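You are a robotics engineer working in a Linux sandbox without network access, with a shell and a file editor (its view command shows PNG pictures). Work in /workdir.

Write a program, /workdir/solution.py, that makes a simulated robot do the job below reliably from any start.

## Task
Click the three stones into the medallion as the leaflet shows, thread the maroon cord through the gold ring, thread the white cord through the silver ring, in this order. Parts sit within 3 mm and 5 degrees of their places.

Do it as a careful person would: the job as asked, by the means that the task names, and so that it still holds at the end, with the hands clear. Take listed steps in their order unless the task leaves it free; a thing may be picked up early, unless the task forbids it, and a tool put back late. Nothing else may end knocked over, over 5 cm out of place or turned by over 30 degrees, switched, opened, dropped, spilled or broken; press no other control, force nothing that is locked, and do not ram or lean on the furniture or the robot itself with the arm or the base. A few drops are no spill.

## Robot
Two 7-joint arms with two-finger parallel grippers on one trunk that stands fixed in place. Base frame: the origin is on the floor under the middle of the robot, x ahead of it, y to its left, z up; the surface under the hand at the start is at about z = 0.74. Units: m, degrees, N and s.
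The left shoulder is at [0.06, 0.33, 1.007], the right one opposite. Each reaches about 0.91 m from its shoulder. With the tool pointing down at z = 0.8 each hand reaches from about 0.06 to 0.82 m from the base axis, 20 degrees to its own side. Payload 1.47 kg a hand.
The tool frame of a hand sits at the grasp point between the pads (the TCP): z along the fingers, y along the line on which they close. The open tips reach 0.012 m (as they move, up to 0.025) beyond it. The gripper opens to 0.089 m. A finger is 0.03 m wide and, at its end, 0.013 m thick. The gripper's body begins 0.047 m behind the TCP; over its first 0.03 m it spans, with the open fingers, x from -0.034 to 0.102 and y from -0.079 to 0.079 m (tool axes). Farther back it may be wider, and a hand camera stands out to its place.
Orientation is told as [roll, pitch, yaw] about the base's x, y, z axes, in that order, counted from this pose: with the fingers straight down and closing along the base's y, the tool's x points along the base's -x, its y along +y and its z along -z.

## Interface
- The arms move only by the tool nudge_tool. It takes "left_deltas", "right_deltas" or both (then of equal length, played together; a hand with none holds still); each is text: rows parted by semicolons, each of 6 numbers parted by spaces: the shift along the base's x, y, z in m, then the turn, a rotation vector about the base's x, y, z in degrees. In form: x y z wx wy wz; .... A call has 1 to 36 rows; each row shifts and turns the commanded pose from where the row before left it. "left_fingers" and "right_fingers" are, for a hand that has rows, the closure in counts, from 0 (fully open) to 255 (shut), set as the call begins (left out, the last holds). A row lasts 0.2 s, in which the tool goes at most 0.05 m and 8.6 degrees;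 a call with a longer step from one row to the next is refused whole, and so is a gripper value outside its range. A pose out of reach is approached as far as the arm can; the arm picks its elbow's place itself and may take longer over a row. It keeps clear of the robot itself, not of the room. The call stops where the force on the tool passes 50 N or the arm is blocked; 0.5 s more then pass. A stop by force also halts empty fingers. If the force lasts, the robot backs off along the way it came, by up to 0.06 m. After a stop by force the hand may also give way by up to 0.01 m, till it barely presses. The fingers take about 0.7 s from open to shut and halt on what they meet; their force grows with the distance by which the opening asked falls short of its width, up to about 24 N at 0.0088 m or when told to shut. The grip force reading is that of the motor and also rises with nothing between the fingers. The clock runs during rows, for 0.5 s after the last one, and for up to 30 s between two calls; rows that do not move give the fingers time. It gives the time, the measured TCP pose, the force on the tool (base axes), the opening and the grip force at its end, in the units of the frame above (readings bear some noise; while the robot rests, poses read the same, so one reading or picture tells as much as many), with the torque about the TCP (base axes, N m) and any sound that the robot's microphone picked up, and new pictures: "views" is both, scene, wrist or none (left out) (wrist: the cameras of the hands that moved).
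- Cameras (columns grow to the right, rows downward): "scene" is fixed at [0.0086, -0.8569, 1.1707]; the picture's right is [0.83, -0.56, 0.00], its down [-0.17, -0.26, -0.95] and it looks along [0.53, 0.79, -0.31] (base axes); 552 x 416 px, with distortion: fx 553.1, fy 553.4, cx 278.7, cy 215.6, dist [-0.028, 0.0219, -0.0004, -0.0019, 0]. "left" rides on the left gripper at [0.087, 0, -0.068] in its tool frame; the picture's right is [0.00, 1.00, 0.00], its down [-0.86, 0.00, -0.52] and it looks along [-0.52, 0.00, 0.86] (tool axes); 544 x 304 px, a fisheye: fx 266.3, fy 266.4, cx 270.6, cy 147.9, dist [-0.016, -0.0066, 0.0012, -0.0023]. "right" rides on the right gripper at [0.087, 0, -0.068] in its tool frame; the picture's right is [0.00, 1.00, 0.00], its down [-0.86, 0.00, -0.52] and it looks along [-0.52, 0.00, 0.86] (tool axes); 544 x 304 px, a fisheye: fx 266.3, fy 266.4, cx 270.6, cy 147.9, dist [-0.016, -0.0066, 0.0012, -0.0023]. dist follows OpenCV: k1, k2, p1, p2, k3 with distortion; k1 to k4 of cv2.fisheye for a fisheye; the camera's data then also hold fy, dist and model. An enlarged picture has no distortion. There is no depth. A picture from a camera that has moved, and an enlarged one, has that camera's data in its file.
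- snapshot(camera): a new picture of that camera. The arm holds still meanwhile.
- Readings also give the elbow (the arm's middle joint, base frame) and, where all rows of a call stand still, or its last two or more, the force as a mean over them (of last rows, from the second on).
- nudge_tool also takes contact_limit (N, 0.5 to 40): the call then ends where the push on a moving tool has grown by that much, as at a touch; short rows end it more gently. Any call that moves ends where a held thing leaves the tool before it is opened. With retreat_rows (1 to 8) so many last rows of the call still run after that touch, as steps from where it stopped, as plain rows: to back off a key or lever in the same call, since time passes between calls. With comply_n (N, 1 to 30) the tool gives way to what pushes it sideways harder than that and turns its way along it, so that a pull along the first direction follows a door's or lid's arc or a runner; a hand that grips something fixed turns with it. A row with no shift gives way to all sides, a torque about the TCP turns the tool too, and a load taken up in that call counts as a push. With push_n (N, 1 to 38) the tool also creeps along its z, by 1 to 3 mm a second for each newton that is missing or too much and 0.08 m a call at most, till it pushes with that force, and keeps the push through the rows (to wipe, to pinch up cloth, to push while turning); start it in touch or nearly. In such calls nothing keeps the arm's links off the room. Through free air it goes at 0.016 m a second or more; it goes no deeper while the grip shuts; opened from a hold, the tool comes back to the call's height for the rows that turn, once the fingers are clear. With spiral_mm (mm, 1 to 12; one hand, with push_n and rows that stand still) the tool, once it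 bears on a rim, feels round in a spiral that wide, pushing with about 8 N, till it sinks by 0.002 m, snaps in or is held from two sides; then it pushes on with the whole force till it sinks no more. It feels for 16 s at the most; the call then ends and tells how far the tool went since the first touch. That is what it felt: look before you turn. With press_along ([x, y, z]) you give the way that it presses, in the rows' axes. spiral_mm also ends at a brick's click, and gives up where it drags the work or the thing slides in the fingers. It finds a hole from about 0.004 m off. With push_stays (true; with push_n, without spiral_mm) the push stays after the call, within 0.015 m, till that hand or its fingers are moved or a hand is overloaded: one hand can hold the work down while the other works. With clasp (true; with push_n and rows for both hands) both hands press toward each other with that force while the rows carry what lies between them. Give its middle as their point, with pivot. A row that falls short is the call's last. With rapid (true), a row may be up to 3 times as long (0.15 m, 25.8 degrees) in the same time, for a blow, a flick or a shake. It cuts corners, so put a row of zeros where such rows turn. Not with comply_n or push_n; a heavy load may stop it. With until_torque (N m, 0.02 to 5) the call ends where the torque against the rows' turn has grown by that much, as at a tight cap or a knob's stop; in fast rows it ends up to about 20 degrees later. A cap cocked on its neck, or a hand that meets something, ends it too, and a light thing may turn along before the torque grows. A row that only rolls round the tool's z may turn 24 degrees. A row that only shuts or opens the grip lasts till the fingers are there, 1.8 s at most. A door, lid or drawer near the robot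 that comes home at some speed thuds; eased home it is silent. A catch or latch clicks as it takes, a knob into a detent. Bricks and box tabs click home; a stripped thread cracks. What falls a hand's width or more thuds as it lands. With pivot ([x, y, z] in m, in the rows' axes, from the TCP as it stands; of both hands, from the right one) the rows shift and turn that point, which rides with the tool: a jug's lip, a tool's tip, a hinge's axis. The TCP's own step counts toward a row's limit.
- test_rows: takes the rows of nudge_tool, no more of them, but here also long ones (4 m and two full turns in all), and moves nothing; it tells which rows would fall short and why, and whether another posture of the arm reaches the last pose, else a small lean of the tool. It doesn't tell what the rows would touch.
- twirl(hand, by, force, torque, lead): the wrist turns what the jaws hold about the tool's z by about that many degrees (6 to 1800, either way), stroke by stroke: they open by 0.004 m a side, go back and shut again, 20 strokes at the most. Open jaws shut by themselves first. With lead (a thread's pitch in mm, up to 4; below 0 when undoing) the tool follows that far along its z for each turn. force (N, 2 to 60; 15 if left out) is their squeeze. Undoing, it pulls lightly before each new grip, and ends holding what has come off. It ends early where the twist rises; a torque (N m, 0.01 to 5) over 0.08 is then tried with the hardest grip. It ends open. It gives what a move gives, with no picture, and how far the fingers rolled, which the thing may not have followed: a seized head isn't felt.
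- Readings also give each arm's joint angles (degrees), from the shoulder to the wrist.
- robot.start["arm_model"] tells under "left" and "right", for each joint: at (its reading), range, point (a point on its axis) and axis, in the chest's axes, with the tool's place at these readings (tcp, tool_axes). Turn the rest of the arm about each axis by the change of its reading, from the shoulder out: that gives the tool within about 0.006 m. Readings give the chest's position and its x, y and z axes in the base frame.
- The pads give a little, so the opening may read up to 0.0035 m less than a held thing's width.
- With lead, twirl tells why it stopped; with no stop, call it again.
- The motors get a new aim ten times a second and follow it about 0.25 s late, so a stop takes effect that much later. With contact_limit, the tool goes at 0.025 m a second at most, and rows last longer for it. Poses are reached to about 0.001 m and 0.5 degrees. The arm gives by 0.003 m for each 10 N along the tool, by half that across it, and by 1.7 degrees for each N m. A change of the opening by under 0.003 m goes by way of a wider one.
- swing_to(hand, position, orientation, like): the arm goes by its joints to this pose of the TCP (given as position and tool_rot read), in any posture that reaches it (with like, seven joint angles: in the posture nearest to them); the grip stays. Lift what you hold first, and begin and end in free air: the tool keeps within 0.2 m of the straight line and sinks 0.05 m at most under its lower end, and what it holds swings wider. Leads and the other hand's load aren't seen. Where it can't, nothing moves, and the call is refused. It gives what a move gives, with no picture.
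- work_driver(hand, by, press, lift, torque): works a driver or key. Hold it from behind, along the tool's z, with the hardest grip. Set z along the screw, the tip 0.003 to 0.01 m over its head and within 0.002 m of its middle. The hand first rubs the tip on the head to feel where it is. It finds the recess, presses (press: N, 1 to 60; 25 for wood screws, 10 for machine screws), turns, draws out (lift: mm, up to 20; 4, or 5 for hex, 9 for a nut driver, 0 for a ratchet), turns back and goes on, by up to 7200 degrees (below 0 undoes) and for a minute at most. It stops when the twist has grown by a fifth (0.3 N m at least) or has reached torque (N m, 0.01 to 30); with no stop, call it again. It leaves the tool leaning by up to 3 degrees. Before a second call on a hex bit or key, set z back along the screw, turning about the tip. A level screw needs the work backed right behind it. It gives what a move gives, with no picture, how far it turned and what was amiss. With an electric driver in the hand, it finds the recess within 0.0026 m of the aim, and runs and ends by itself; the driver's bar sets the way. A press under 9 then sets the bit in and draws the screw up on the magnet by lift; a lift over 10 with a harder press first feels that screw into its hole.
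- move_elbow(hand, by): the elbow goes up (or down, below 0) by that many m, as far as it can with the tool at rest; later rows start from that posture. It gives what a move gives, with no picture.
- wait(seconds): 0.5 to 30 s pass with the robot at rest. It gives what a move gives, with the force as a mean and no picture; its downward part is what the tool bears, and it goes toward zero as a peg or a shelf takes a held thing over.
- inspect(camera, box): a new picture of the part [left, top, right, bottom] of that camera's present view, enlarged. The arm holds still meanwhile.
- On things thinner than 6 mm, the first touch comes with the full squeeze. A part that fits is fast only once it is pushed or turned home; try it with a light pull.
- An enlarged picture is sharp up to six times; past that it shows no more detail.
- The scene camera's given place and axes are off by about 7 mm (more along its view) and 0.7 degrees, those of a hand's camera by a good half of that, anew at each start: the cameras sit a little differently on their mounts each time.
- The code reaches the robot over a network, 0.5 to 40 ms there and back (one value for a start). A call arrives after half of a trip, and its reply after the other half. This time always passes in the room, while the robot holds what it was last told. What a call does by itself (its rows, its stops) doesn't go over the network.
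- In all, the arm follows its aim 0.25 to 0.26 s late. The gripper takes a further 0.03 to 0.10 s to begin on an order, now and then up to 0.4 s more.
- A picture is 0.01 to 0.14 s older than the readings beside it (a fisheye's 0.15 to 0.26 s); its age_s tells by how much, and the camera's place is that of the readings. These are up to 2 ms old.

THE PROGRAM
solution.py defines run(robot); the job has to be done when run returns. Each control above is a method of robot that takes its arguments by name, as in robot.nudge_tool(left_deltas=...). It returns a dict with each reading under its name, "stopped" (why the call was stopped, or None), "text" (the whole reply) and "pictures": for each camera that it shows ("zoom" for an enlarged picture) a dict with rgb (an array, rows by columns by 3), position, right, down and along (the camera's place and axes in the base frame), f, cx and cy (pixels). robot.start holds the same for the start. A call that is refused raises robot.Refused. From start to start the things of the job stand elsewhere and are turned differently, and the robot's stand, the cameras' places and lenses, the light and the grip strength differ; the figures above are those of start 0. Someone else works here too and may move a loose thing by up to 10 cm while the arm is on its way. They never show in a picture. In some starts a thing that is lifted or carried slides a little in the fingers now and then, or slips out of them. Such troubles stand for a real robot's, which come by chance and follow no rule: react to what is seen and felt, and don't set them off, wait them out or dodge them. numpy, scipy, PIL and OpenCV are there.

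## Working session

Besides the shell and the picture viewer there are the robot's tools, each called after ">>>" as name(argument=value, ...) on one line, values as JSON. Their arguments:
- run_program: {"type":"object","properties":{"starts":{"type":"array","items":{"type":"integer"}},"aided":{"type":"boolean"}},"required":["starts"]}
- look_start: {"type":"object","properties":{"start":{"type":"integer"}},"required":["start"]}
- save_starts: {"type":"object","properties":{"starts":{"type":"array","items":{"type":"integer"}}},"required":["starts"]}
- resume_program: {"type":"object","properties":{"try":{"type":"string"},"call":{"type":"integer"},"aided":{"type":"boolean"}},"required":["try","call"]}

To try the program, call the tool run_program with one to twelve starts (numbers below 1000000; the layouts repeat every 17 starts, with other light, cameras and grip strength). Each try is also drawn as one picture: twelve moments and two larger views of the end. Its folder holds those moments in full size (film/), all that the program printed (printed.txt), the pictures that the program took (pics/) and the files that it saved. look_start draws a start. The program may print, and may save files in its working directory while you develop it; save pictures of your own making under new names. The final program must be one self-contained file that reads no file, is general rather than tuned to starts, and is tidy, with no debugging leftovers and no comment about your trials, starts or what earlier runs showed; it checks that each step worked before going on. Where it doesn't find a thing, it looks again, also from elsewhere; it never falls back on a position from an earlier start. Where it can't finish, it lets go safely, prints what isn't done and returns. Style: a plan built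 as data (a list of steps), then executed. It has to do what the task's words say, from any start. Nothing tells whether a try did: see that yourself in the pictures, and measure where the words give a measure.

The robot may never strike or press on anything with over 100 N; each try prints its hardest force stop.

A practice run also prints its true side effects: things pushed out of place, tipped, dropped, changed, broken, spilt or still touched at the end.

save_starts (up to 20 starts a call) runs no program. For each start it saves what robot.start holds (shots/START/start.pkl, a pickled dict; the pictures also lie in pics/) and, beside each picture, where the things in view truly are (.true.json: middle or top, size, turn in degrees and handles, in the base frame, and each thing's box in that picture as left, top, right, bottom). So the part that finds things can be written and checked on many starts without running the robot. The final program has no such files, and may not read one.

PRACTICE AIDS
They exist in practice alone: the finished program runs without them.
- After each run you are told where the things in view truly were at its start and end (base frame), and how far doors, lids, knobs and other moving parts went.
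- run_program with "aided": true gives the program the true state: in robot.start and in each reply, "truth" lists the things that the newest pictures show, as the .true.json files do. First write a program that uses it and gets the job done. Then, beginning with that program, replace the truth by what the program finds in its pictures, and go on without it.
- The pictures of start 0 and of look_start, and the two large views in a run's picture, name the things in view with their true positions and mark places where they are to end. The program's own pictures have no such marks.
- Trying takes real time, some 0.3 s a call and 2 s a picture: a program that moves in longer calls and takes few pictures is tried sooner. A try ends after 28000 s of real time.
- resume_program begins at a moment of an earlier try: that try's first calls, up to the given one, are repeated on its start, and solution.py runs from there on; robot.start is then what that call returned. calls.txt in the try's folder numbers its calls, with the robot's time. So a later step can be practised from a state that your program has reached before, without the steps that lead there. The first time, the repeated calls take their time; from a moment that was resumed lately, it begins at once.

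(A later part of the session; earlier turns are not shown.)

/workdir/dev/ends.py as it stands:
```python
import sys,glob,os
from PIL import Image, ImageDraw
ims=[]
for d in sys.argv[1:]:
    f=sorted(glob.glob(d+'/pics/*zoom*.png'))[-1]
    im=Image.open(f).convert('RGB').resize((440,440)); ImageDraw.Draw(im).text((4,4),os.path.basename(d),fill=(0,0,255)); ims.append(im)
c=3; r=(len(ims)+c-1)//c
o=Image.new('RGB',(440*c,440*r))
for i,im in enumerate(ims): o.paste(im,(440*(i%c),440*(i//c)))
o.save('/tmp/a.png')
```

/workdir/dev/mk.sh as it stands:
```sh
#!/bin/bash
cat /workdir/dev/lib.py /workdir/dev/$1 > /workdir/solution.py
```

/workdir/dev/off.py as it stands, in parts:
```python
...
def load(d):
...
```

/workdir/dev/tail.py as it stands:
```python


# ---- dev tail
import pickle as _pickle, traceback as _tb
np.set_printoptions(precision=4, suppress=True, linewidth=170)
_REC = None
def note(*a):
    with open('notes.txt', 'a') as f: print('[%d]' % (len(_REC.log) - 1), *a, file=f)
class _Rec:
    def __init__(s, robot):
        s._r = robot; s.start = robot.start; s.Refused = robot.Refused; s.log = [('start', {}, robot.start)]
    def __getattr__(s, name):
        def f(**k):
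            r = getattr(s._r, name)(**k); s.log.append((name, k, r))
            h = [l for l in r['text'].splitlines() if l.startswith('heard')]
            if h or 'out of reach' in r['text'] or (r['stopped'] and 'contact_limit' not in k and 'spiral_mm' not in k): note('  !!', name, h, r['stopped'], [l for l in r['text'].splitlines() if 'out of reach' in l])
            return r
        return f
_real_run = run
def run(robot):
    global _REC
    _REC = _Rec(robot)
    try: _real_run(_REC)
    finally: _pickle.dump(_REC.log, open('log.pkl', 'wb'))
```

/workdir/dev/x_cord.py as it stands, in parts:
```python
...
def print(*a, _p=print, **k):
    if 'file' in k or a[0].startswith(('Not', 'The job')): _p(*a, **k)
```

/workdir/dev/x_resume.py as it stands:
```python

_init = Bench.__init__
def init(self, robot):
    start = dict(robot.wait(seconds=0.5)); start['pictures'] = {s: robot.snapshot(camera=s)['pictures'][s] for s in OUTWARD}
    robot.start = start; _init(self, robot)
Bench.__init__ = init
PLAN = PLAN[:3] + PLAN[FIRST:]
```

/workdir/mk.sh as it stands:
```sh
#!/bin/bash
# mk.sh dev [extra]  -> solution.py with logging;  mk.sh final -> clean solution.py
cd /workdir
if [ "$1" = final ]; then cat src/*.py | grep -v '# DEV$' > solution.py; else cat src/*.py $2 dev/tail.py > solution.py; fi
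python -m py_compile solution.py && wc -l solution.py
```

View /tmp/a.png

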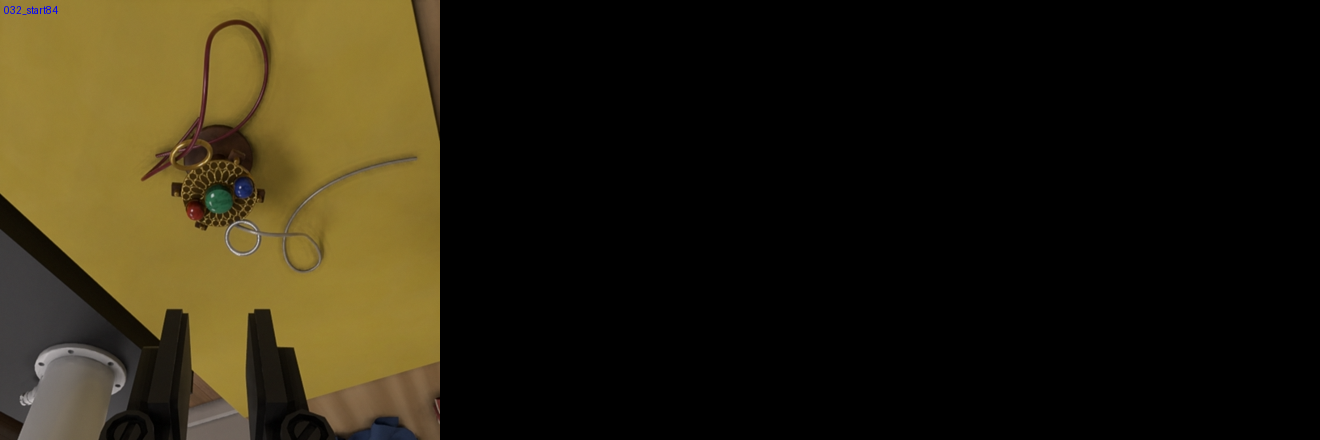

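```bash
cd /workdir && cat dev/x_cord.py; cat > /tmp/r2.py <<'EOF'
FIRST=8
EOF
cat dev/x_resume.py >> /tmp/r2.py
cat >> /tmp/r2.py <<'EOF'

_choose = choose_cord_grasp
_raked = []
def choose_cord_grasp(hand, cord_map, tried):
    return _choose(hand, cord_map, tried) if _raked else None
_rake = rake_cord
def rake_cord(bench, hand, strands, outward):
    _raked.append(1)
    _rake(bench, hand, strands, outward)
EOF
./mk.sh dev /tmp/r2.py
```

```text
# practice only: let the cord go at random moments, so that the recovery can be tried
_state = dict(left=0, count=None, rng=None)
_follow, _pick = Hand.follow, straddle_cord
def follow(self, poses, opening=None, **options):
    if _state['count'] is not None:
        if opening is not None and opening > 0.01: _state["count"] = None
        elif _state['count'] < len(poses):
            n = _state['count']; _state['count'] = None; _state['left'] -= 1
            _follow(self, poses[:n + 1]); note('let go at', (self.position - _state['bench'].medallion.centre).round(3))
            raise Slipped('let go on purpose')
        else: _state['count'] -= len(poses)
    return _follow(self, poses, opening, **options)
Hand.follow = follow
def straddle_cord(bench, hand, cord, grasp):
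    _pick(bench, hand, cord, grasp)
    if _state['left'] > 0 and grasp.lead: _state['count'] = int(_state['rng'].integers(16, 92))
def arm(bench):
    _state.update(left=3, bench=bench, count=None, rng=_state['rng'] or np.random.default_rng(int(np.asarray(bench.hands['left'].lens['rgb']).sum())))
PLAN = PLAN[:3] + [("arm", 1, arm), ("maroon", 12, thread_cord, MAROON), ("arm", 1, arm), ("white", 12, thread_cord, WHITE), ("check", 1, check_cord, MAROON)]
def print(*a, _p=print, **k):
    if 'file' in k or a[0].startswith(('Not', 'The job')): _p(*a, **k)
1437 solution.py
```

>>> resume_program(try="030_start81", call=445)

```text
start 81: the program ran to its end; ended at 885 s after 140 calls; force stops 0; side effects: none; picture: runs/033_start81/film.png
truly, at the start (base frame, m): green stone middle [0.368, 0.178, 0.757], turned 81.0 degrees; red stone middle [0.299, -0.075, 0.757], turned -122.0 degrees; blue stone middle [0.41, 0.088, 0.757], turned -28.0 degrees; maroon cord middle [0.444, 0.244, 0.753]; gold ring top [0.445, 0.044, 0.821], turned 0.0 degrees; white cord middle [0.444, -0.232, 0.753]; silver ring top [0.445, -0.034, 0.821], turned -180.0 degrees; gold medallion middle [0.445, 0.005, 0.821], turned -90.0 degrees; yellow work board middle [0.435, 0.005, 0.778], turned -90.0 degrees; blue rope middle [0.648, 0.175, 0.747]; blue rope brass end middle [0.648, 0.288, 0.748], turned -1.0 degrees; blue rope brass end middle [0.648, 0.062, 0.748], turned 178.0 degrees; red rope brass end middle [0.678, 0.208, 0.748], turned -1.0 degrees; yellow rope brass end middle [0.648, -0.007, 0.748], turned -1.0 degrees; red rope middle [0.678, 0.005, 0.746]
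truly, at the end (base frame, m): green stone middle [0.445, 0.006, 0.82], turned 132.0 degrees; red stone middle [0.425, 0.007, 0.82], turned 104.0 degrees; blue stone middle [0.465, 0.006, 0.82], turned -121.0 degrees; maroon cord middle [0.483, 0.089, 0.772]; gold ring top [0.446, 0.045, 0.821], turned -2.0 degrees; white cord middle [0.478, -0.022, 0.772]; silver ring top [0.444, -0.032, 0.821], turned 178.0 degrees; blue napkin middle [0.382, -0.617, 0.754]; red tea towel middle [0.592, -0.604, 0.756]
Trying to thread the white cord through the silver ring: the fingers had no room round the cord.
The job is done.
```

```bash
cd /workdir && cat runs/033_start81/notes.txt | cut -c1-150 | sed -n 5,30p; ls runs/033_start81/pics | head -60; cat dev/show.py
```

```text
[44] done calibrate the left camera
[50] cord white None
[53] cord white None
[56] cord white None
[59] cord white None
[62] rake -0.05000000000000003 [-1.9021  0.3863 -8.2779] 0.013087930728333178
[63] raked [  -9.3021 -199.0137   -8.0779]
[64] SETBACK the fingers had no room round the cord
[67] cord white (150, array([ 0.0257, -0.1758]), -111, 0.0175, 0.17300000000000001)
[69] match 0.87 [ 0.0005 -0.0002 -0.    ]
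[73] cord grip 0.0013 28.2
[78]   tip 0.91 [-5.7256 10.4403  0.    ]
[80]   tip 0.91 [-5.5615 10.5932  0.    ]
[80] aim -0.035 [ -47.8291   55.9522 -183.8   ] [ 7.0544 59.3343 -3.8155]
[83]   tip 1.00 [-0.0738 -1.1148  0.    ]
[85]   tip 1.00 [-0.729  -0.7291  0.    ]
[85] aim 0.025 [ -48.3761   55.5646 -184.7155] [  2.355    1.2442 -59.9671]
[88]   tip 1.00 [-1.9097 -1.058   0.    ]
[90]   tip 1.00 [-2.3489 -1.7102  0.    ]
[107] threaded white [74, 62, 51, 39] [0.445  0.0063 0.8204] -1.7763586145742987
[107] done thread the white cord through the silver ring
[122] threaded maroon [140, 124, 106, 80] [0.4447 0.0076 0.8204] -2.1514869059328996
[122] done check the maroon cord
[134] seen green [ 0.4687 -0.2812  0.6875] [0.96 0.86 0.87 0.95]
[134] seen red [-20.       0.75     0.3333] [0.94 0.75 0.8  0.92]
[134] seen blue [20.0455 -0.9545  0.7273] [1.   0.98 0.99 1.  ]
496_left.json
496_left.png
497_right.json
497_right.png
502_right.json
502_right.png
505_zoom.json
505_zoom.png
508_zoom.json
508_zoom.png
511_zoom.json
511_zoom.png
514_zoom.json
514_zoom.png
517_zoom.json
517_zoom.png
520_zoom.json
520_zoom.png
527_zoom.json
527_zoom.png
530_zoom.json
530_zoom.png
533_zoom.json
533_zoom.png
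536_zoom.json
536_zoom.png
539_zoom.json
539_zoom.png
545_zoom.json
545_zoom.png
548_zoom.json
548_zoom.png
552_zoom.json
552_zoom.png
555_zoom.json
555_zoom.png
563_zoom.json
563_zoom.png
565_zoom.json
565_zoom.png
575_zoom.json
575_zoom.png
577_zoom.json
577_zoom.png
580_zoom.json
580_zoom.png
582_zoom.json
582_zoom.png
585_zoom.json
585_zoom.png
587_zoom.json
587_zoom.png
595_zoom.json
595_zoom.png
598_zoom.json
598_zoom.png
602_zoom.json
602_zoom.png
605_zoom.json
605_zoom.png
from off import *
import sys
d=sys.argv[1]; log=pickle.load(open(d+'/log.pkl','rb')); ims=[]
cols=int(sys.argv[2]); w=int(sys.argv[3])
idx=[]
for a in sys.argv[4:]:
    if '-' in a: x,y=map(int,a.split('-')); idx+=[i for i in range(x,min(y+1,len(log))) if log[i][0] in('inspect','snapshot')]
    else: idx.append(int(a))
for i in idx:
    p=list(log[i][2]['pictures'].values())[0]; im=np.array(p['rgb']); im=cv2.resize(im,(w,w*im.shape[0]//im.shape[1]),interpolation=cv2.INTER_AREA)
    cv2.putText(im,str(i),(3,14),0,0.5,(0,255,255),1); ims.append(im)
grid(ims,cols)
```

```bash
cd /workdir && python - <<'EOF'
import cv2,numpy as np
ims=[cv2.resize(cv2.imread(f'runs/033_start81/pics/{n}_zoom.png'),(440,440)) for n in (552,563,575)]
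import glob
l=sorted(glob.glob('runs/033_start81/pics/*_zoom.png'))
ims+= [cv2.resize(cv2.imread(f),(440,440)) for f in (l[-1],f'runs/033_start81/pics/598_zoom.png',f'runs/033_start81/pics/602_zoom.png')]
cv2.imwrite('/tmp/a.png',np.vstack([np.hstack(ims[:3]),np.hstack(ims[3:])]))
EOF
```

```text
(no output)
```

View /tmp/a.png

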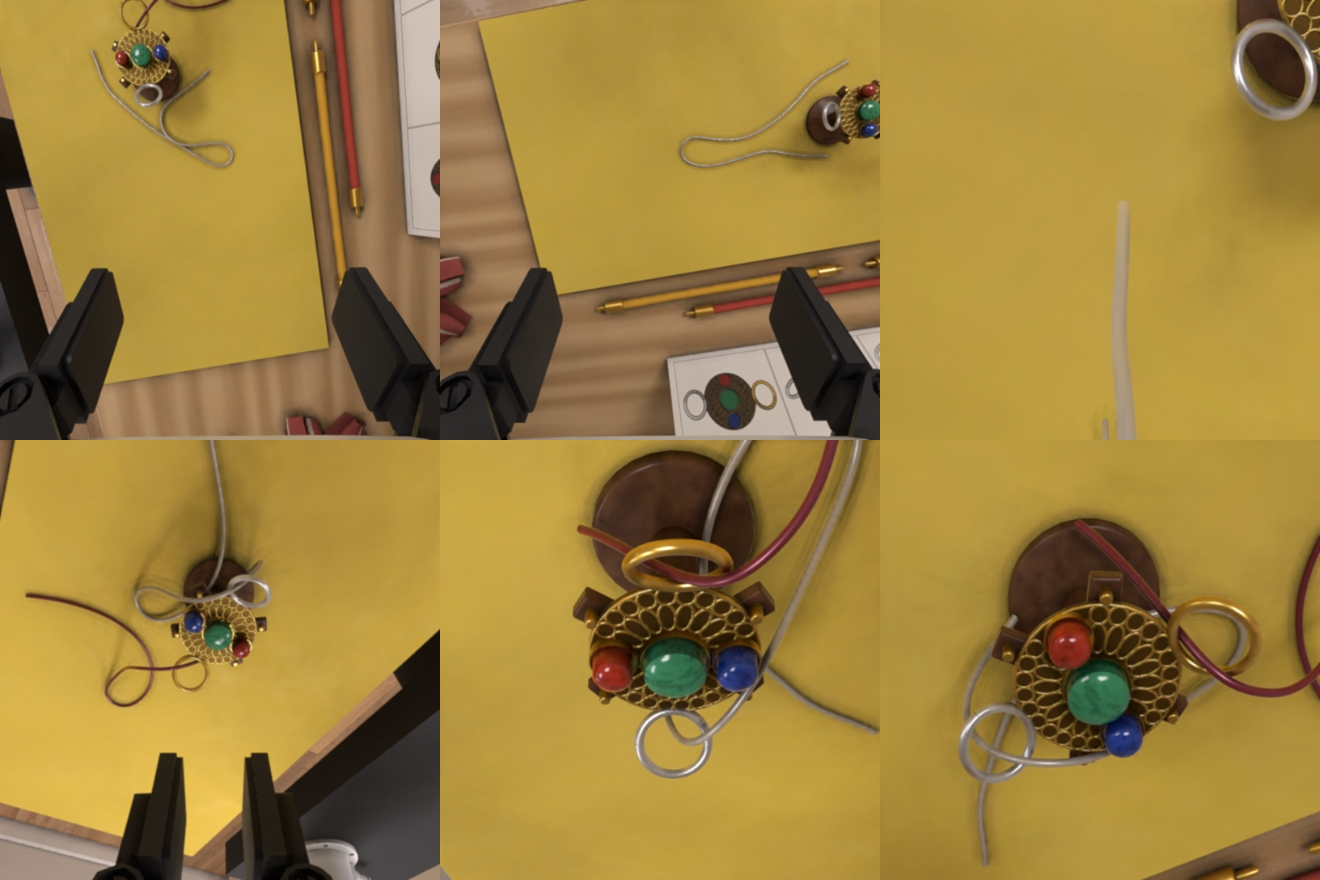

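```bash
cd /workdir && ls dev runs | head -120 | tr '\n' ' '; ls pics | head
```

```text
dev: c1.py c2.py e1.py e2.py e20.py e21.py e22.py e23.py e24.py e25.py e26.py e27.py e28.py e3.py e30.py e31.py e32.py e33.py e34.py e4.py e5.py e6.py e7.py e8.py e9.py ed.py ends.py joints.py last.py lib.py mk.sh off.py show.py sum.sh t1.py t2.py t3.py t4.py t5.py t6.py t7.py t8.py t9.py tail.py v1.py v2.py x.pkl x_cord.py x_drop.py x_grip.py x_pinch.py x_resume.py x_swing.py  runs: 002_start1 003_start1 004_start1 005_start1 006_start1 007_start1 008_start1 009_start1 010_start1 011_start1 012_start0 012_start2 012_start3 012_start4 013_start22 013_start23 013_start25 013_start26 013_start28 013_start30 013_start32 013_start33 014_start34 014_start35 014_start36 014_start37 014_start38 014_start39 014_start40 014_start41 015_start34 015_start35 015_start36 015_start37 015_start38 015_start39 015_start41 015_start42 015_start43 015_start44 015_start45 015_start46 016_start36 016_start38 016_start39 016_start40 016_start41 016_start43 016_start45 016_start46 017_start36 017_start43 018_start36 018_start43 018_start44 019_start34 019_start35 019_start37 019_start39 019_start41 019_start42 019_start46 019_start47 020_start48 
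```

View /workdir/start0/pics/000_scene.png

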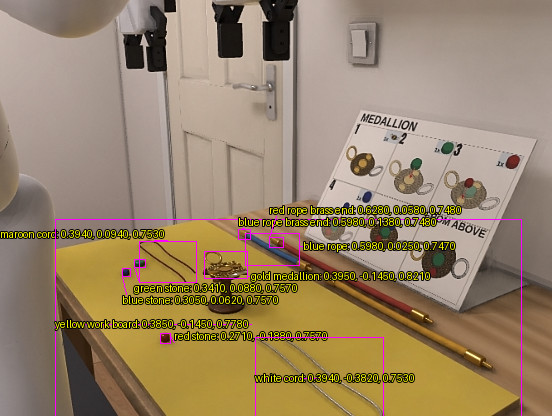

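```bash
cd /workdir && ./mk.sh dev dev/x_cord.py
```

```text
1442 solution.py
```

>>> run_program(starts=[79,80,81,82,83,84,85,86], aided=true)

```text
start 79: the program ran to its end; ended at 730 s after 446 calls; force stops 0; side effects: none; picture: runs/034_start79/film.png
truly, at the start (base frame, m): green stone middle [0.276, 0.011, 0.757], turned -17.0 degrees; red stone middle [0.267, 0.105, 0.757], turned -76.0 degrees; blue stone middle [0.371, -0.053, 0.757], turned -101.0 degrees; maroon cord middle [0.394, 0.294, 0.753]; gold ring top [0.395, 0.094, 0.821], turned 0.0 degrees; white cord middle [0.394, -0.182, 0.753]; silver ring top [0.395, 0.016, 0.821], turned -180.0 degrees; gold medallion middle [0.395, 0.055, 0.821], turned -90.0 degrees; yellow work board middle [0.385, 0.055, 0.778], turned -90.0 degrees; yellow rope middle [0.598, -0.115, 0.747]; red rope brass end middle [0.628, -0.148, 0.748], turned 178.0 degrees; yellow rope brass end middle [0.598, 0.043, 0.748], turned -1.0 degrees; yellow rope brass end middle [0.598, -0.273, 0.748], turned 178.0 degrees; blue rope middle [0.598, 0.225, 0.747]
truly, at the end (base frame, m): green stone middle [0.276, 0.011, 0.757], turned -17.0 degrees; red stone middle [0.267, 0.105, 0.757], turned -76.0 degrees; blue stone middle [0.371, -0.053, 0.757], turned -101.0 degrees; maroon cord middle [0.428, 0.153, 0.773]; gold ring top [0.395, 0.094, 0.821], turned 0.0 degrees; white cord middle [0.43, -0.014, 0.772]; silver ring top [0.395, 0.016, 0.821], turned -180.0 degrees; blue napkin middle [0.332, -0.567, 0.754]; red tea towel middle [0.542, -0.554, 0.756]; blue rope brass end middle [0.598, 0.338, 0.748], turned -1.0 degrees
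The job is done.

start 80: the program ran to its end; ended at 859 s after 500 calls; force stops 0; side effects: none; picture: runs/034_start80/film.png
truly, at the start (base frame, m): green stone middle [0.301, -0.012, 0.757], turned 65.0 degrees; red stone middle [0.3, -0.249, 0.757], turned -30.0 degrees; blue stone middle [0.352, -0.061, 0.757], turned 89.0 degrees; maroon cord middle [0.444, 0.144, 0.753]; gold ring top [0.445, -0.056, 0.821], turned 0.0 degrees; white cord middle [0.444, -0.332, 0.753]; silver ring top [0.445, -0.134, 0.821], turned -180.0 degrees; gold medallion middle [0.445, -0.095, 0.821], turned -90.0 degrees; yellow work board middle [0.435, -0.095, 0.778], turned -90.0 degrees; yellow rope middle [0.648, -0.265, 0.747]; red rope brass end middle [0.678, -0.298, 0.748], turned 178.0 degrees; yellow rope brass end middle [0.648, -0.107, 0.748], turned -1.0 degrees
truly, at the end (base frame, m): green stone middle [0.301, -0.012, 0.757], turned 65.0 degrees; red stone middle [0.3, -0.249, 0.757], turned -30.0 degrees; blue stone middle [0.352, -0.061, 0.757], turned 89.0 degrees; maroon cord middle [0.441, -0.041, 0.772]; gold ring top [0.445, -0.056, 0.821], turned 0.0 degrees; white cord middle [0.471, -0.15, 0.773]; silver ring top [0.445, -0.134, 0.821], turned -180.0 degrees; blue napkin middle [0.382, -0.717, 0.754]
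The job is done.

start 81: the program ran to its end; ended at 640 s after 400 calls; force stops 0; side effects: none; picture: runs/034_start81/film.png
truly, at the start (base frame, m): green stone middle [0.368, 0.178, 0.757], turned 81.0 degrees; red stone middle [0.299, -0.075, 0.757], turned -122.0 degrees; blue stone middle [0.41, 0.088, 0.757], turned -28.0 degrees; maroon cord middle [0.444, 0.244, 0.753]; gold ring top [0.445, 0.044, 0.821], turned 0.0 degrees; white cord middle [0.444, -0.232, 0.753]; silver ring top [0.445, -0.034, 0.821], turned -180.0 degrees; gold medallion middle [0.445, 0.005, 0.821], turned -90.0 degrees; yellow work board middle [0.435, 0.005, 0.778], turned -90.0 degrees; blue rope middle [0.648, 0.175, 0.747]; blue rope brass end middle [0.648, 0.288, 0.748], turned -1.0 degrees; blue rope brass end middle [0.648, 0.062, 0.748], turned 178.0 degrees; red rope brass end middle [0.678, 0.208, 0.748], turned -1.0 degrees; yellow rope brass end middle [0.648, -0.007, 0.748], turned -1.0 degrees; red rope middle [0.678, 0.005, 0.746]
truly, at the end (base frame, m): green stone middle [0.368, 0.178, 0.757], turned 81.0 degrees; red stone middle [0.299, -0.075, 0.757], turned -122.0 degrees; blue stone middle [0.41, 0.088, 0.757], turned -28.0 degrees; maroon cord middle [0.464, 0.065, 0.774]; gold ring top [0.445, 0.044, 0.821], turned 0.0 degrees; white cord middle [0.47, -0.061, 0.773]; silver ring top [0.445, -0.034, 0.821], turned -180.0 degrees; blue napkin middle [0.382, -0.617, 0.754]; red tea towel middle [0.592, -0.604, 0.756]
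The job is done.

start 82: the program ran to its end; ended at 706 s after 424 calls; force stops 0; side effects: none; picture: runs/034_start82/film.png
truly, at the start (base frame, m): green stone middle [0.249, -0.126, 0.757], turned 122.0 degrees; red stone middle [0.264, -0.075, 0.757], turned -91.0 degrees; blue stone middle [0.36, -0.049, 0.757], turned 68.0 degrees; maroon cord middle [0.394, 0.294, 0.753]; gold ring top [0.395, 0.094, 0.821], turned 0.0 degrees; white cord middle [0.394, -0.182, 0.753]; silver ring top [0.395, 0.016, 0.821], turned -180.0 degrees; gold medallion middle [0.395, 0.055, 0.821], turned -90.0 degrees; yellow rope middle [0.598, -0.115, 0.747]; yellow rope brass end middle [0.598, -0.273, 0.748], turned 178.0 degrees; red rope brass end middle [0.628, -0.148, 0.748], turned 178.0 degrees; yellow work board middle [0.385, 0.055, 0.778], turned -90.0 degrees; yellow rope brass end middle [0.598, 0.043, 0.748], turned -1.0 degrees; red rope middle [0.628, 0.055, 0.746]; blue rope brass end middle [0.598, 0.112, 0.748], turned 178.0 degrees
truly, at the end (base frame, m): green stone middle [0.249, -0.126, 0.757], turned 122.0 degrees; red stone middle [0.264, -0.075, 0.757], turned -91.0 degrees; blue stone middle [0.36, -0.049, 0.757], turned 68.0 degrees; maroon cord middle [0.377, 0.105, 0.772]; gold ring top [0.395, 0.094, 0.821], turned 0.0 degrees; white cord middle [0.405, 0.002, 0.769]; silver ring top [0.395, 0.016, 0.821], turned -180.0 degrees; blue napkin middle [0.332, -0.567, 0.754]; red tea towel middle [0.542, -0.554, 0.756]; blue rope brass end middle [0.598, 0.338, 0.748], turned -1.0 degrees
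The job is done.

start 83: the program ran to its end; ended at 671 s after 415 calls; force stops 0; side effects: none; picture: runs/034_start83/film.png
truly, at the start (base frame, m): green stone middle [0.388, 0.076, 0.757], turned 8.0 degrees; red stone middle [0.387, 0.033, 0.757], turned 5.0 degrees; blue stone middle [0.354, 0.022, 0.757], turned -60.0 degrees; maroon cord middle [0.444, 0.244, 0.753]; gold ring top [0.445, 0.044, 0.821], turned 0.0 degrees; white cord middle [0.444, -0.232, 0.753]; silver ring top [0.445, -0.034, 0.821], turned -180.0 degrees; gold medallion middle [0.445, 0.005, 0.821], turned -90.0 degrees; yellow work board middle [0.435, 0.005, 0.778], turned -90.0 degrees; blue rope middle [0.648, 0.175, 0.747]; blue rope brass end middle [0.648, 0.288, 0.748], turned -1.0 degrees; red rope brass end middle [0.678, 0.208, 0.748], turned -1.0 degrees; blue rope brass end middle [0.648, 0.062, 0.748], turned 178.0 degrees; yellow rope middle [0.648, -0.165, 0.747]; yellow rope brass end middle [0.648, -0.007, 0.748], turned -1.0 degrees
truly, at the end (base frame, m): green stone middle [0.388, 0.076, 0.757], turned 8.0 degrees; red stone middle [0.387, 0.033, 0.757], turned 5.0 degrees; blue stone middle [0.354, 0.022, 0.757], turned -60.0 degrees; maroon cord middle [0.46, 0.075, 0.771]; gold ring top [0.445, 0.044, 0.821], turned 0.0 degrees; white cord middle [0.498, -0.053, 0.772]; silver ring top [0.445, -0.034, 0.821], turned -180.0 degrees; blue napkin middle [0.382, -0.617, 0.754]; red tea towel middle [0.592, -0.604, 0.756]
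The job is done.

start 84: the program ran to its end; ended at 805 s after 486 calls; force stops 0; side effects: none; picture: runs/034_start84/film.png
truly, at the start (base frame, m): green stone middle [0.299, -0.186, 0.757], turned 85.0 degrees; red stone middle [0.321, 0.06, 0.757], turned 43.0 degrees; blue stone middle [0.313, 0.017, 0.757], turned -150.0 degrees; maroon cord middle [0.394, 0.094, 0.753]; gold ring top [0.395, -0.106, 0.821], turned 0.0 degrees; white cord middle [0.394, -0.382, 0.753]; silver ring top [0.395, -0.184, 0.821], turned -180.0 degrees; gold medallion middle [0.395, -0.145, 0.821], turned -90.0 degrees; yellow work board middle [0.385, -0.145, 0.778], turned -90.0 degrees; blue rope middle [0.598, 0.025, 0.747]; blue rope brass end middle [0.598, 0.138, 0.748], turned -1.0 degrees; red rope brass end middle [0.628, 0.058, 0.748], turned -1.0 degrees; blue rope brass end middle [0.598, -0.088, 0.748], turned 178.0 degrees; yellow rope brass end middle [0.598, -0.157, 0.748], turned -1.0 degrees; red rope middle [0.628, -0.145, 0.746]
truly, at the end (base frame, m): green stone middle [0.299, -0.186, 0.757], turned 85.0 degrees; red stone middle [0.321, 0.06, 0.757], turned 43.0 degrees; blue stone middle [0.313, 0.017, 0.757], turned -150.0 degrees; maroon cord middle [0.426, -0.082, 0.771]; gold ring top [0.395, -0.105, 0.821], turned 0.0 degrees; white cord middle [0.415, -0.198, 0.775]; silver ring top [0.395, -0.182, 0.821], turned 180.0 degrees; gold medallion middle [0.395, -0.144, 0.821], turned -90.0 degrees; yellow rope brass end middle [0.598, -0.473, 0.748], turned 178.0 degrees; blue napkin middle [0.332, -0.767, 0.754]; yellow rope middle [0.598, -0.315, 0.747]
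The job is done.

start 85: the program ran to its end; ended at 600 s after 366 calls; force stops 0; side effects: none; picture: runs/034_start85/film.png
truly, at the start (base frame, m): green stone middle [0.341, 0.088, 0.757], turned 143.0 degrees; red stone middle [0.271, -0.188, 0.757], turned 172.0 degrees; blue stone middle [0.305, 0.062, 0.757], turned -45.0 degrees; maroon cord middle [0.394, 0.094, 0.753]; gold ring top [0.395, -0.106, 0.821], turned 0.0 degrees; white cord middle [0.394, -0.382, 0.753]; silver ring top [0.395, -0.184, 0.821], turned -180.0 degrees; gold medallion middle [0.395, -0.145, 0.821], turned -90.0 degrees; yellow work board middle [0.385, -0.145, 0.778], turned -90.0 degrees; blue rope brass end middle [0.598, 0.138, 0.748], turned -1.0 degrees; blue rope middle [0.598, 0.025, 0.747]; red rope brass end middle [0.628, 0.058, 0.748], turned -1.0 degrees
truly, at the end (base frame, m): green stone middle [0.341, 0.088, 0.757], turned 143.0 degrees; red stone middle [0.271, -0.188, 0.757], turned 172.0 degrees; blue stone middle [0.305, 0.062, 0.757], turned -45.0 degrees; maroon cord middle [0.412, -0.084, 0.782]; gold ring top [0.395, -0.106, 0.821], turned 0.0 degrees; white cord middle [0.426, -0.213, 0.771]; silver ring top [0.395, -0.184, 0.821], turned -180.0 degrees; gold medallion middle [0.395, -0.145, 0.821], turned -90.0 degrees; yellow rope brass end middle [0.598, -0.473, 0.748], turned 178.0 degrees; blue napkin middle [0.332, -0.767, 0.754]; yellow rope middle [0.598, -0.315, 0.747]
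The job is done.

start 86: the program ran to its end; ended at 666 s after 381 calls; force stops 0; side effects: none; picture: runs/034_start86/film.png
truly, at the start (base frame, m): green stone middle [0.264, -0.223, 0.757], turned 143.0 degrees; red stone middle [0.232, -0.036, 0.757], turned 54.0 degrees; blue stone middle [0.261, -0.115, 0.757], turned -101.0 degrees; maroon cord middle [0.394, 0.144, 0.753]; gold ring top [0.395, -0.056, 0.821], turned 0.0 degrees; white cord middle [0.394, -0.332, 0.753]; silver ring top [0.395, -0.134, 0.821], turned -180.0 degrees; gold medallion middle [0.395, -0.095, 0.821], turned -90.0 degrees; yellow work board middle [0.385, -0.095, 0.778], turned -90.0 degrees; yellow rope middle [0.598, -0.265, 0.747]; blue rope middle [0.598, 0.075, 0.747]; blue rope brass end middle [0.598, 0.188, 0.748], turned -1.0 degrees; red rope brass end middle [0.628, 0.108, 0.748], turned -1.0 degrees; red rope brass end middle [0.628, -0.298, 0.748], turned 178.0 degrees; yellow rope brass end middle [0.598, -0.107, 0.748], turned -1.0 degrees; blue rope brass end middle [0.598, -0.038, 0.748], turned 178.0 degrees
truly, at the end (base frame, m): green stone middle [0.264, -0.223, 0.757], turned 143.0 degrees; red stone middle [0.232, -0.036, 0.757], turned 54.0 degrees; blue stone middle [0.261, -0.115, 0.757], turned -101.0 degrees; maroon cord middle [0.404, -0.035, 0.778]; gold ring top [0.395, -0.056, 0.821], turned 0.0 degrees; white cord middle [0.4, -0.148, 0.775]; silver ring top [0.395, -0.134, 0.821], turned -180.0 degrees; blue napkin middle [0.332, -0.717, 0.754]; yellow rope brass end middle [0.598, -0.423, 0.748], turned 178.0 degrees; red tea towel middle [0.542, -0.704, 0.756]
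The job is done.
```

```bash
cd /workdir; for d in runs/034_*; do echo "== $d: $(grep -c 'let go at' $d/notes.txt) releases, rakes $(grep -c '] raked' $d/notes.txt)"; grep -E 'SETBACK|rake|done (maroon|white)' $d/notes.txt | grep -v 'on purpose' | cut -c1-110; done; python dev/ends.py runs/034_*
```

```text
== runs/034_start79: 6 releases, rakes 0
[111] SETBACK no end of the cord lay free
[136] SETBACK no end of the cord lay free
[174] SETBACK no end of the cord lay free
[199] SETBACK no end of the cord lay free
[242] done maroon
[319] SETBACK no end of the cord lay free
[382] SETBACK the cord does not pass through the ring
[425] done white
== runs/034_start80: 6 releases, rakes 0
[95] SETBACK no end of the cord lay free
[147] SETBACK it slipped out of the fingers
[173] SETBACK no end of the cord lay free
[224] done maroon
[265] SETBACK no end of the cord lay free
[314] SETBACK no end of the cord lay free
[339] SETBACK no end of the cord lay free
[366] SETBACK no end of the cord lay free
[391] SETBACK no end of the cord lay free
[416] SETBACK no end of the cord lay free
[478] done white
== runs/034_start81: 6 releases, rakes 0
[105] SETBACK no end of the cord lay free
[160] SETBACK no end of the cord lay free
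[205] done maroon
[277] SETBACK no end of the cord lay free
[332] SETBACK no end of the cord lay free
[379] done white
== runs/034_start82: 6 releases, rakes 0
[133] SETBACK no end of the cord lay free
[180] done maroon
[222] SETBACK no end of the cord lay free
[318] SETBACK the cord's end does not hang where it should
[360] SETBACK the cord's end does not hang where it should
[403] done white
== runs/034_start83: 6 releases, rakes 0
[99] SETBACK no end of the cord lay free
[172] SETBACK no end of the cord lay free
[217] done maroon
[310] SETBACK no end of the cord lay free
[326] SETBACK it slipped out of the fingers
[351] SETBACK no end of the cord lay free
[394] done white
== runs/034_start84: 6 releases, rakes 0
[115] SETBACK no end of the cord lay free
[175] done maroon
[218] SETBACK no end of the cord lay free
[260] SETBACK no end of the cord lay free
[291] SETBACK it slipped out of the fingers
[346] SETBACK no end of the cord lay free
[377] SETBACK it slipped out of the fingers
[403] SETBACK no end of the cord lay free
[419] SETBACK it slipped out of the fingers
[464] done white
== runs/034_start85: 6 releases, rakes 0
[149] done maroon
[208] SETBACK no end of the cord lay free
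[246] SETBACK no end of the cord lay free
[299] SETBACK no end of the cord lay free
[344] done white
== runs/034_start86: 6 releases, rakes 0
[78] SETBACK the left arm was stopped on its way
[134] SETBACK no end of the cord lay free
[196] SETBACK the cord's end does not hang where it should
[243] done maroon
[284] SETBACK no end of the cord lay free
[360] done white
```

View /tmp/a.png

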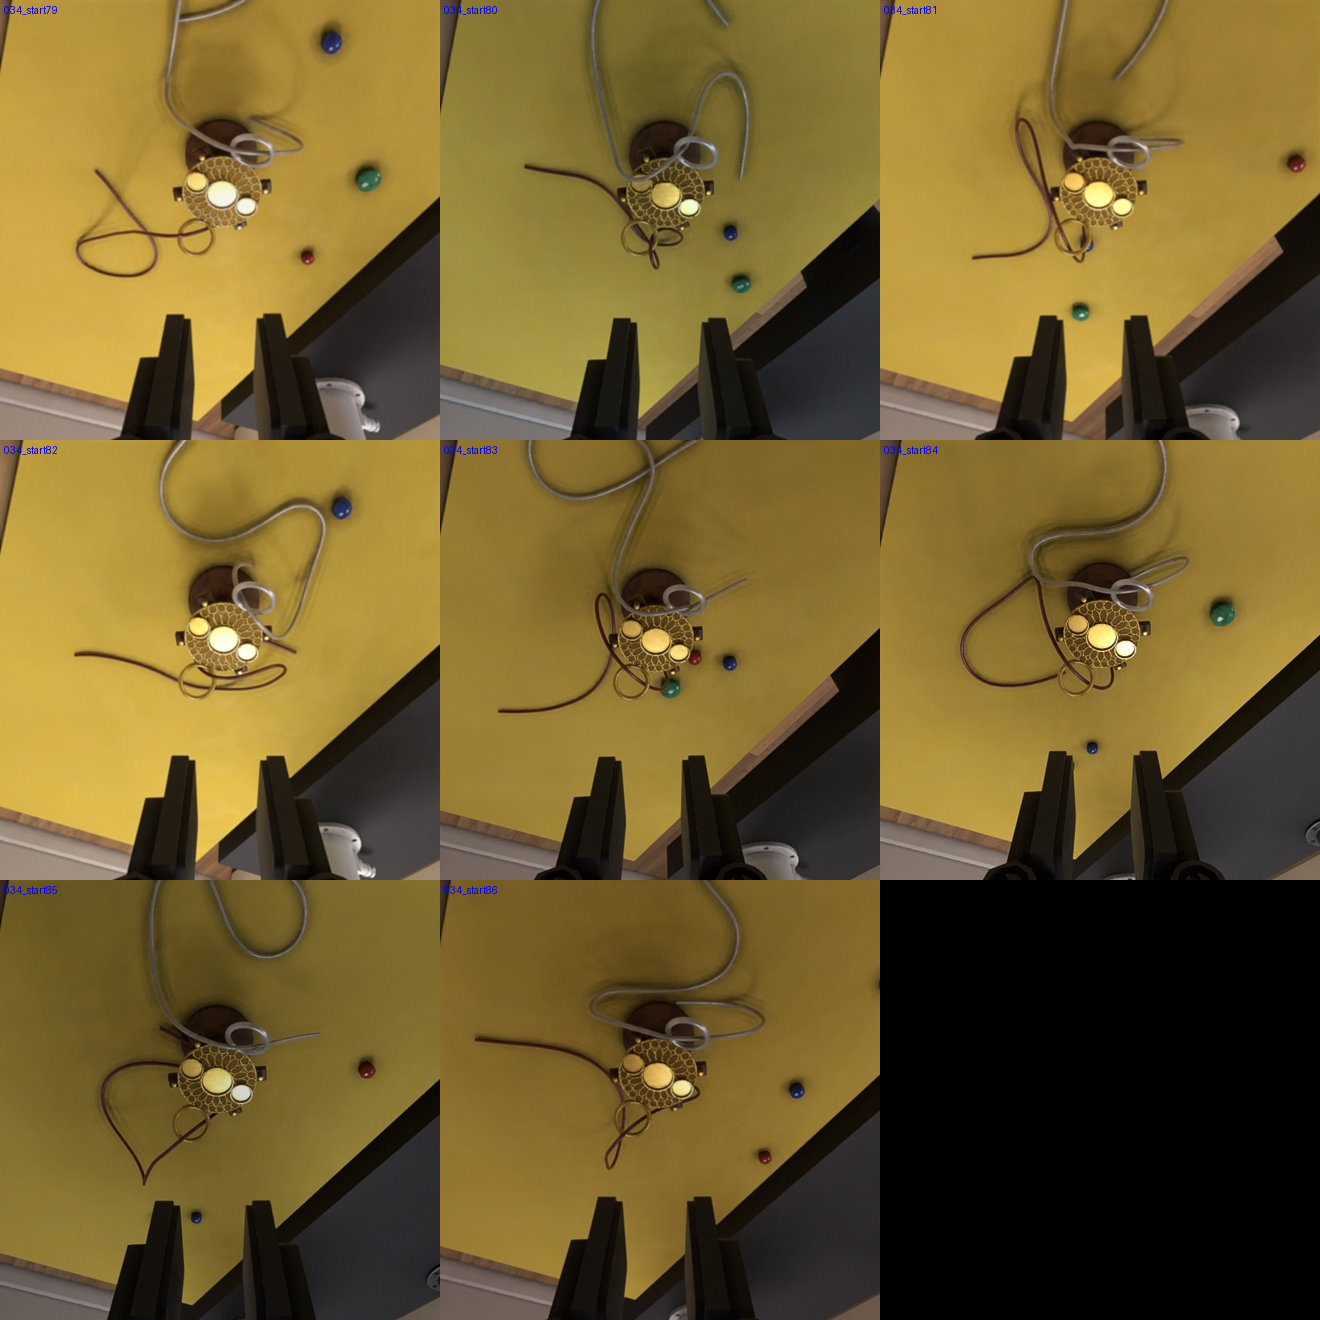

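```bash
cd /workdir && sed -n '/done maroon/,$p' runs/034_start80/notes.txt | grep -v 'tip\|aim' | cut -c1-120 | head -70; echo; sed -n 5,16p runs/034_start86/notes.txt | cut -c1-140; cd dev; python - <<'EOF'
import pickle
log=pickle.load(open('../runs/034_start86/log.pkl','rb'))
for i in range(70,80):
    n,a,r=log[i][:3]
    print(i,n,{k:(v if len(str(v))<40 else str(v)[:40]) for k,v in a.items()},r.get('stopped'),r.get('left_position'),r.get('left_wrist_force'),r.get('left_width'))
    if r.get('stopped'): print(r['text'][:400])
EOF
```

```text
[224] done maroon
[224] done arm
[230] cord white (150, array([-0.0184, -0.2939]), -90, 0.0175, 0.179)
[232] match 0.96 [0. 0. 0.]
[236] cord grip 0.0016 27.6
[238] let go at [-0.017 -0.292  0.298]
[240] SETBACK let go on purpose
[243] cord white (145, array([-0.0478, -0.3746]), -282, 0.0175, None)
[246] cord white (42, array([-0.0008, -0.3175]), -171, 0.0175, None)
[249] cord white (45, array([ 0.0424, -0.3026]), -121, 0.0175, None)
[252] cord white None
[254] match 0.80 [-0.  0. -0.]
[258] cord grip 0.0015 28.4
[265] SETBACK no end of the cord lay free
[268] cord white (150, array([-0.0335, -0.337 ]), -39, 0.0175, 0.179)
[270] match 0.91 [0.0006 0.0008 0.    ]
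[274] cord grip 0.0021 10.1
[287] let go at [ 0.039 -0.083  0.223]
[289] SETBACK let go on purpose
[292] cord white (144, array([ 0.0621, -0.1009]), -257, 0.028, None)
[295] cord white (127, array([ 0.0609, -0.1036]), -259, 0.028, None)
[298] cord white (150, array([ 0.0615, -0.0969]), -258, 0.028, None)
[301] cord white (93, array([ 0.0608, -0.1014]), -258, 0.028, None)
[303] match 0.92 [-0. -0. -0.]
[307] cord grip 0.0022 27.8
[314] SETBACK no end of the cord lay free
[317] cord white (154, array([-0.0134, -0.347 ]), -177, 0.028, None)
[320] cord white (154, array([-0.0552, -0.3203]), -238, 0.0175, None)
[323] cord white (153, array([-0.0522, -0.3249]), -232, 0.0175, None)
[326] cord white None
[328] match 0.92 [ 0. -0. -0.]
[332] cord grip 0.002 27.6
[339] SETBACK no end of the cord lay free
[344] cord white (152, array([-0.0518, -0.3282]), -241, 0.0175, None)
[347] cord white (70, array([-0.0524, -0.3269]), -239, 0.0175, None)
[350] cord white (152, array([-0.0514, -0.3277]), -236, 0.0175, None)
[353] cord white None
[355] match 0.92 [0.0018 0.001  0.    ]
[359] cord grip 0.002 27.5
[366] SETBACK no end of the cord lay free
[369] cord white (150, array([ 0.0263, -0.3498]), -156, 0.0175, None)
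[372] cord white None
[375] cord white (150, array([ 0.0409, -0.3305]), -138, 0.028, None)
[378] cord white None
[380] match 0.88 [-0.0006  0.0014  0.    ]
[384] cord grip 0.0025 28.0
[391] SETBACK no end of the cord lay free
[394] cord white (154, array([ 0.084 , -0.3236]), -135, 0.0175, None)
[397] cord white (58, array([-0.0814, -0.317 ]), -211, 0.0175, None)
[400] cord white (154, array([ 0.0839, -0.3225]), -135, 0.0175, None)
[403] cord white None
[405] match 0.76 [-0.0004  0.0004  0.    ]
[409] cord grip 0.0015 27.5
[416] SETBACK no end of the cord lay free
[419] cord white (150, array([ 0.0348, -0.3235]), -70, 0.0175, 0.185)
[421] match 0.93 [0.0009 0.0003 0.    ]
[425] cord grip 0.0019 24.9
[433] let go at [ 0.04  -0.125  0.233]
[435] SETBACK let go on purpose
[438] cord white (150, array([ 0.1421, -0.0611]), -5, 0.0175, 0.191)
[440] match 0.93 [0.     0.0005 0.    ]
[444] cord grip 0.0018 25.3
[478] threaded white [64, 55, 44, 35] [ 0.4455 -0.0956  0.8206] 0.003572628246272697
[478] done white
[486] steeper left [ 0.4447 -0.0743  0.8206] 90.00357262824625 -32.0 -19.5
[494] threaded maroon [26, 21, 20, 15] [ 0.4448 -0.0946  0.8206] 0.36741170258913936
[494] done check

[41] done calibrate the left camera
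[41] done arm
[44] cord maroon (149, array([-0.0178,  0.2925]), 90, 0.0175, 0.179)
[46] match 0.96 [-0.  0.  0.]
[50] cord grip 0.0011 28.0
[55]   tip 0.97 [-1.1913 -4.9174  0.    ]
[57]   tip 0.98 [-2.0803 -4.5854  0.    ]
[57] aim -0.035 [ -45.3109  -48.5576 -189.7   ] [ -0.2404 -65.4627  -4.1346]
[60]   tip 0.98 [-2.581   0.2727  0.    ]
[62]   tip 0.99 [-0.7878  0.2347  0.    ]
[62] aim 0.025 [ -46.9356  -48.2665 -189.2346] [  3.792    0.6272 -59.9565]
[65]   tip 0.06 [ 4.1515 -4.7977  0.    ]
70 wait {'seconds': 1.4} None [0.4431, -0.0089, 0.9852] [-0.2, -0.8, 0.1] 0.0001
71 inspect {'camera': 'left', 'box': [224, 4, 316, 96]} None None None None
72 wait {'seconds': 2.0} None [0.4431, -0.0089, 0.9852] [-0.2, 0.8, 0.1] 0.0001
73 inspect {'camera': 'left', 'box': [224, 4, 316, 96]} None None None None
74 wait {'seconds': 2.6} None [0.4431, -0.0089, 0.9852] [0.2, 0.0, 0.3] 0.0001
75 inspect {'camera': 'left', 'box': [224, 4, 316, 96]} None None None None
76 nudge_tool {'left_deltas': '0.000000 0.000000 0.018143 0.000000 0.00'} None [0.4413, -0.0098, 1.13] [-0.2, 0.8, 0.7] 0.0001
77 nudge_tool {'left_deltas': '-0.000004 0.000002 -0.000001 0.000501 -0'} None [0.4417, -0.009, 1.1302] [0.5, -0.3, 0.2] 0.0001
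78 swing_to {'hand': 'left', 'position': [0.38, 0.05, 1.05], 'orientation': [0, 0, 110], 'like': '[41.18592516570965, 0, 0, 110, 0, 75, -2'} stopped (left hand): the held thing left the tool; the commanded pose is now the measured one [0.4224, 0.0321, 1.0701] [-1.4, -0.4, 1.1] 0.0001
time_s: 119.1
left_position: [0.4224, 0.0321, 1.0701]
left_tool_rot: [0.2, 3.7, 83.2]
left_wrist_force: [-1.4, -0.4, 1.1]
left_torque: [0.01, -0.02, -0.01]
left_width: 0.0001
left_gripper_force: 21.3
left_joint angles: [56.2, -3.6, -17.7, 104.4, 2.2, 77.3, -58.8]
left_elbow: [0.0919, 0.3131, 1.3045]
right_position: [0.3299, -0.4696, 1.0707]
right_tool_rot: [0.0, -0.2, -90.1]
right_wrist_force: [-1
79 test_rows {'left_deltas': '0.017763 0.035328 -0.011491 -5.876433 1.'} None None None None
```

```bash
cd /workdir/dev && python show.py ../runs/034_start80 4 330 243 246 268 292 317 320 323 344 369 375 394 419
```

```text
(no output)
```

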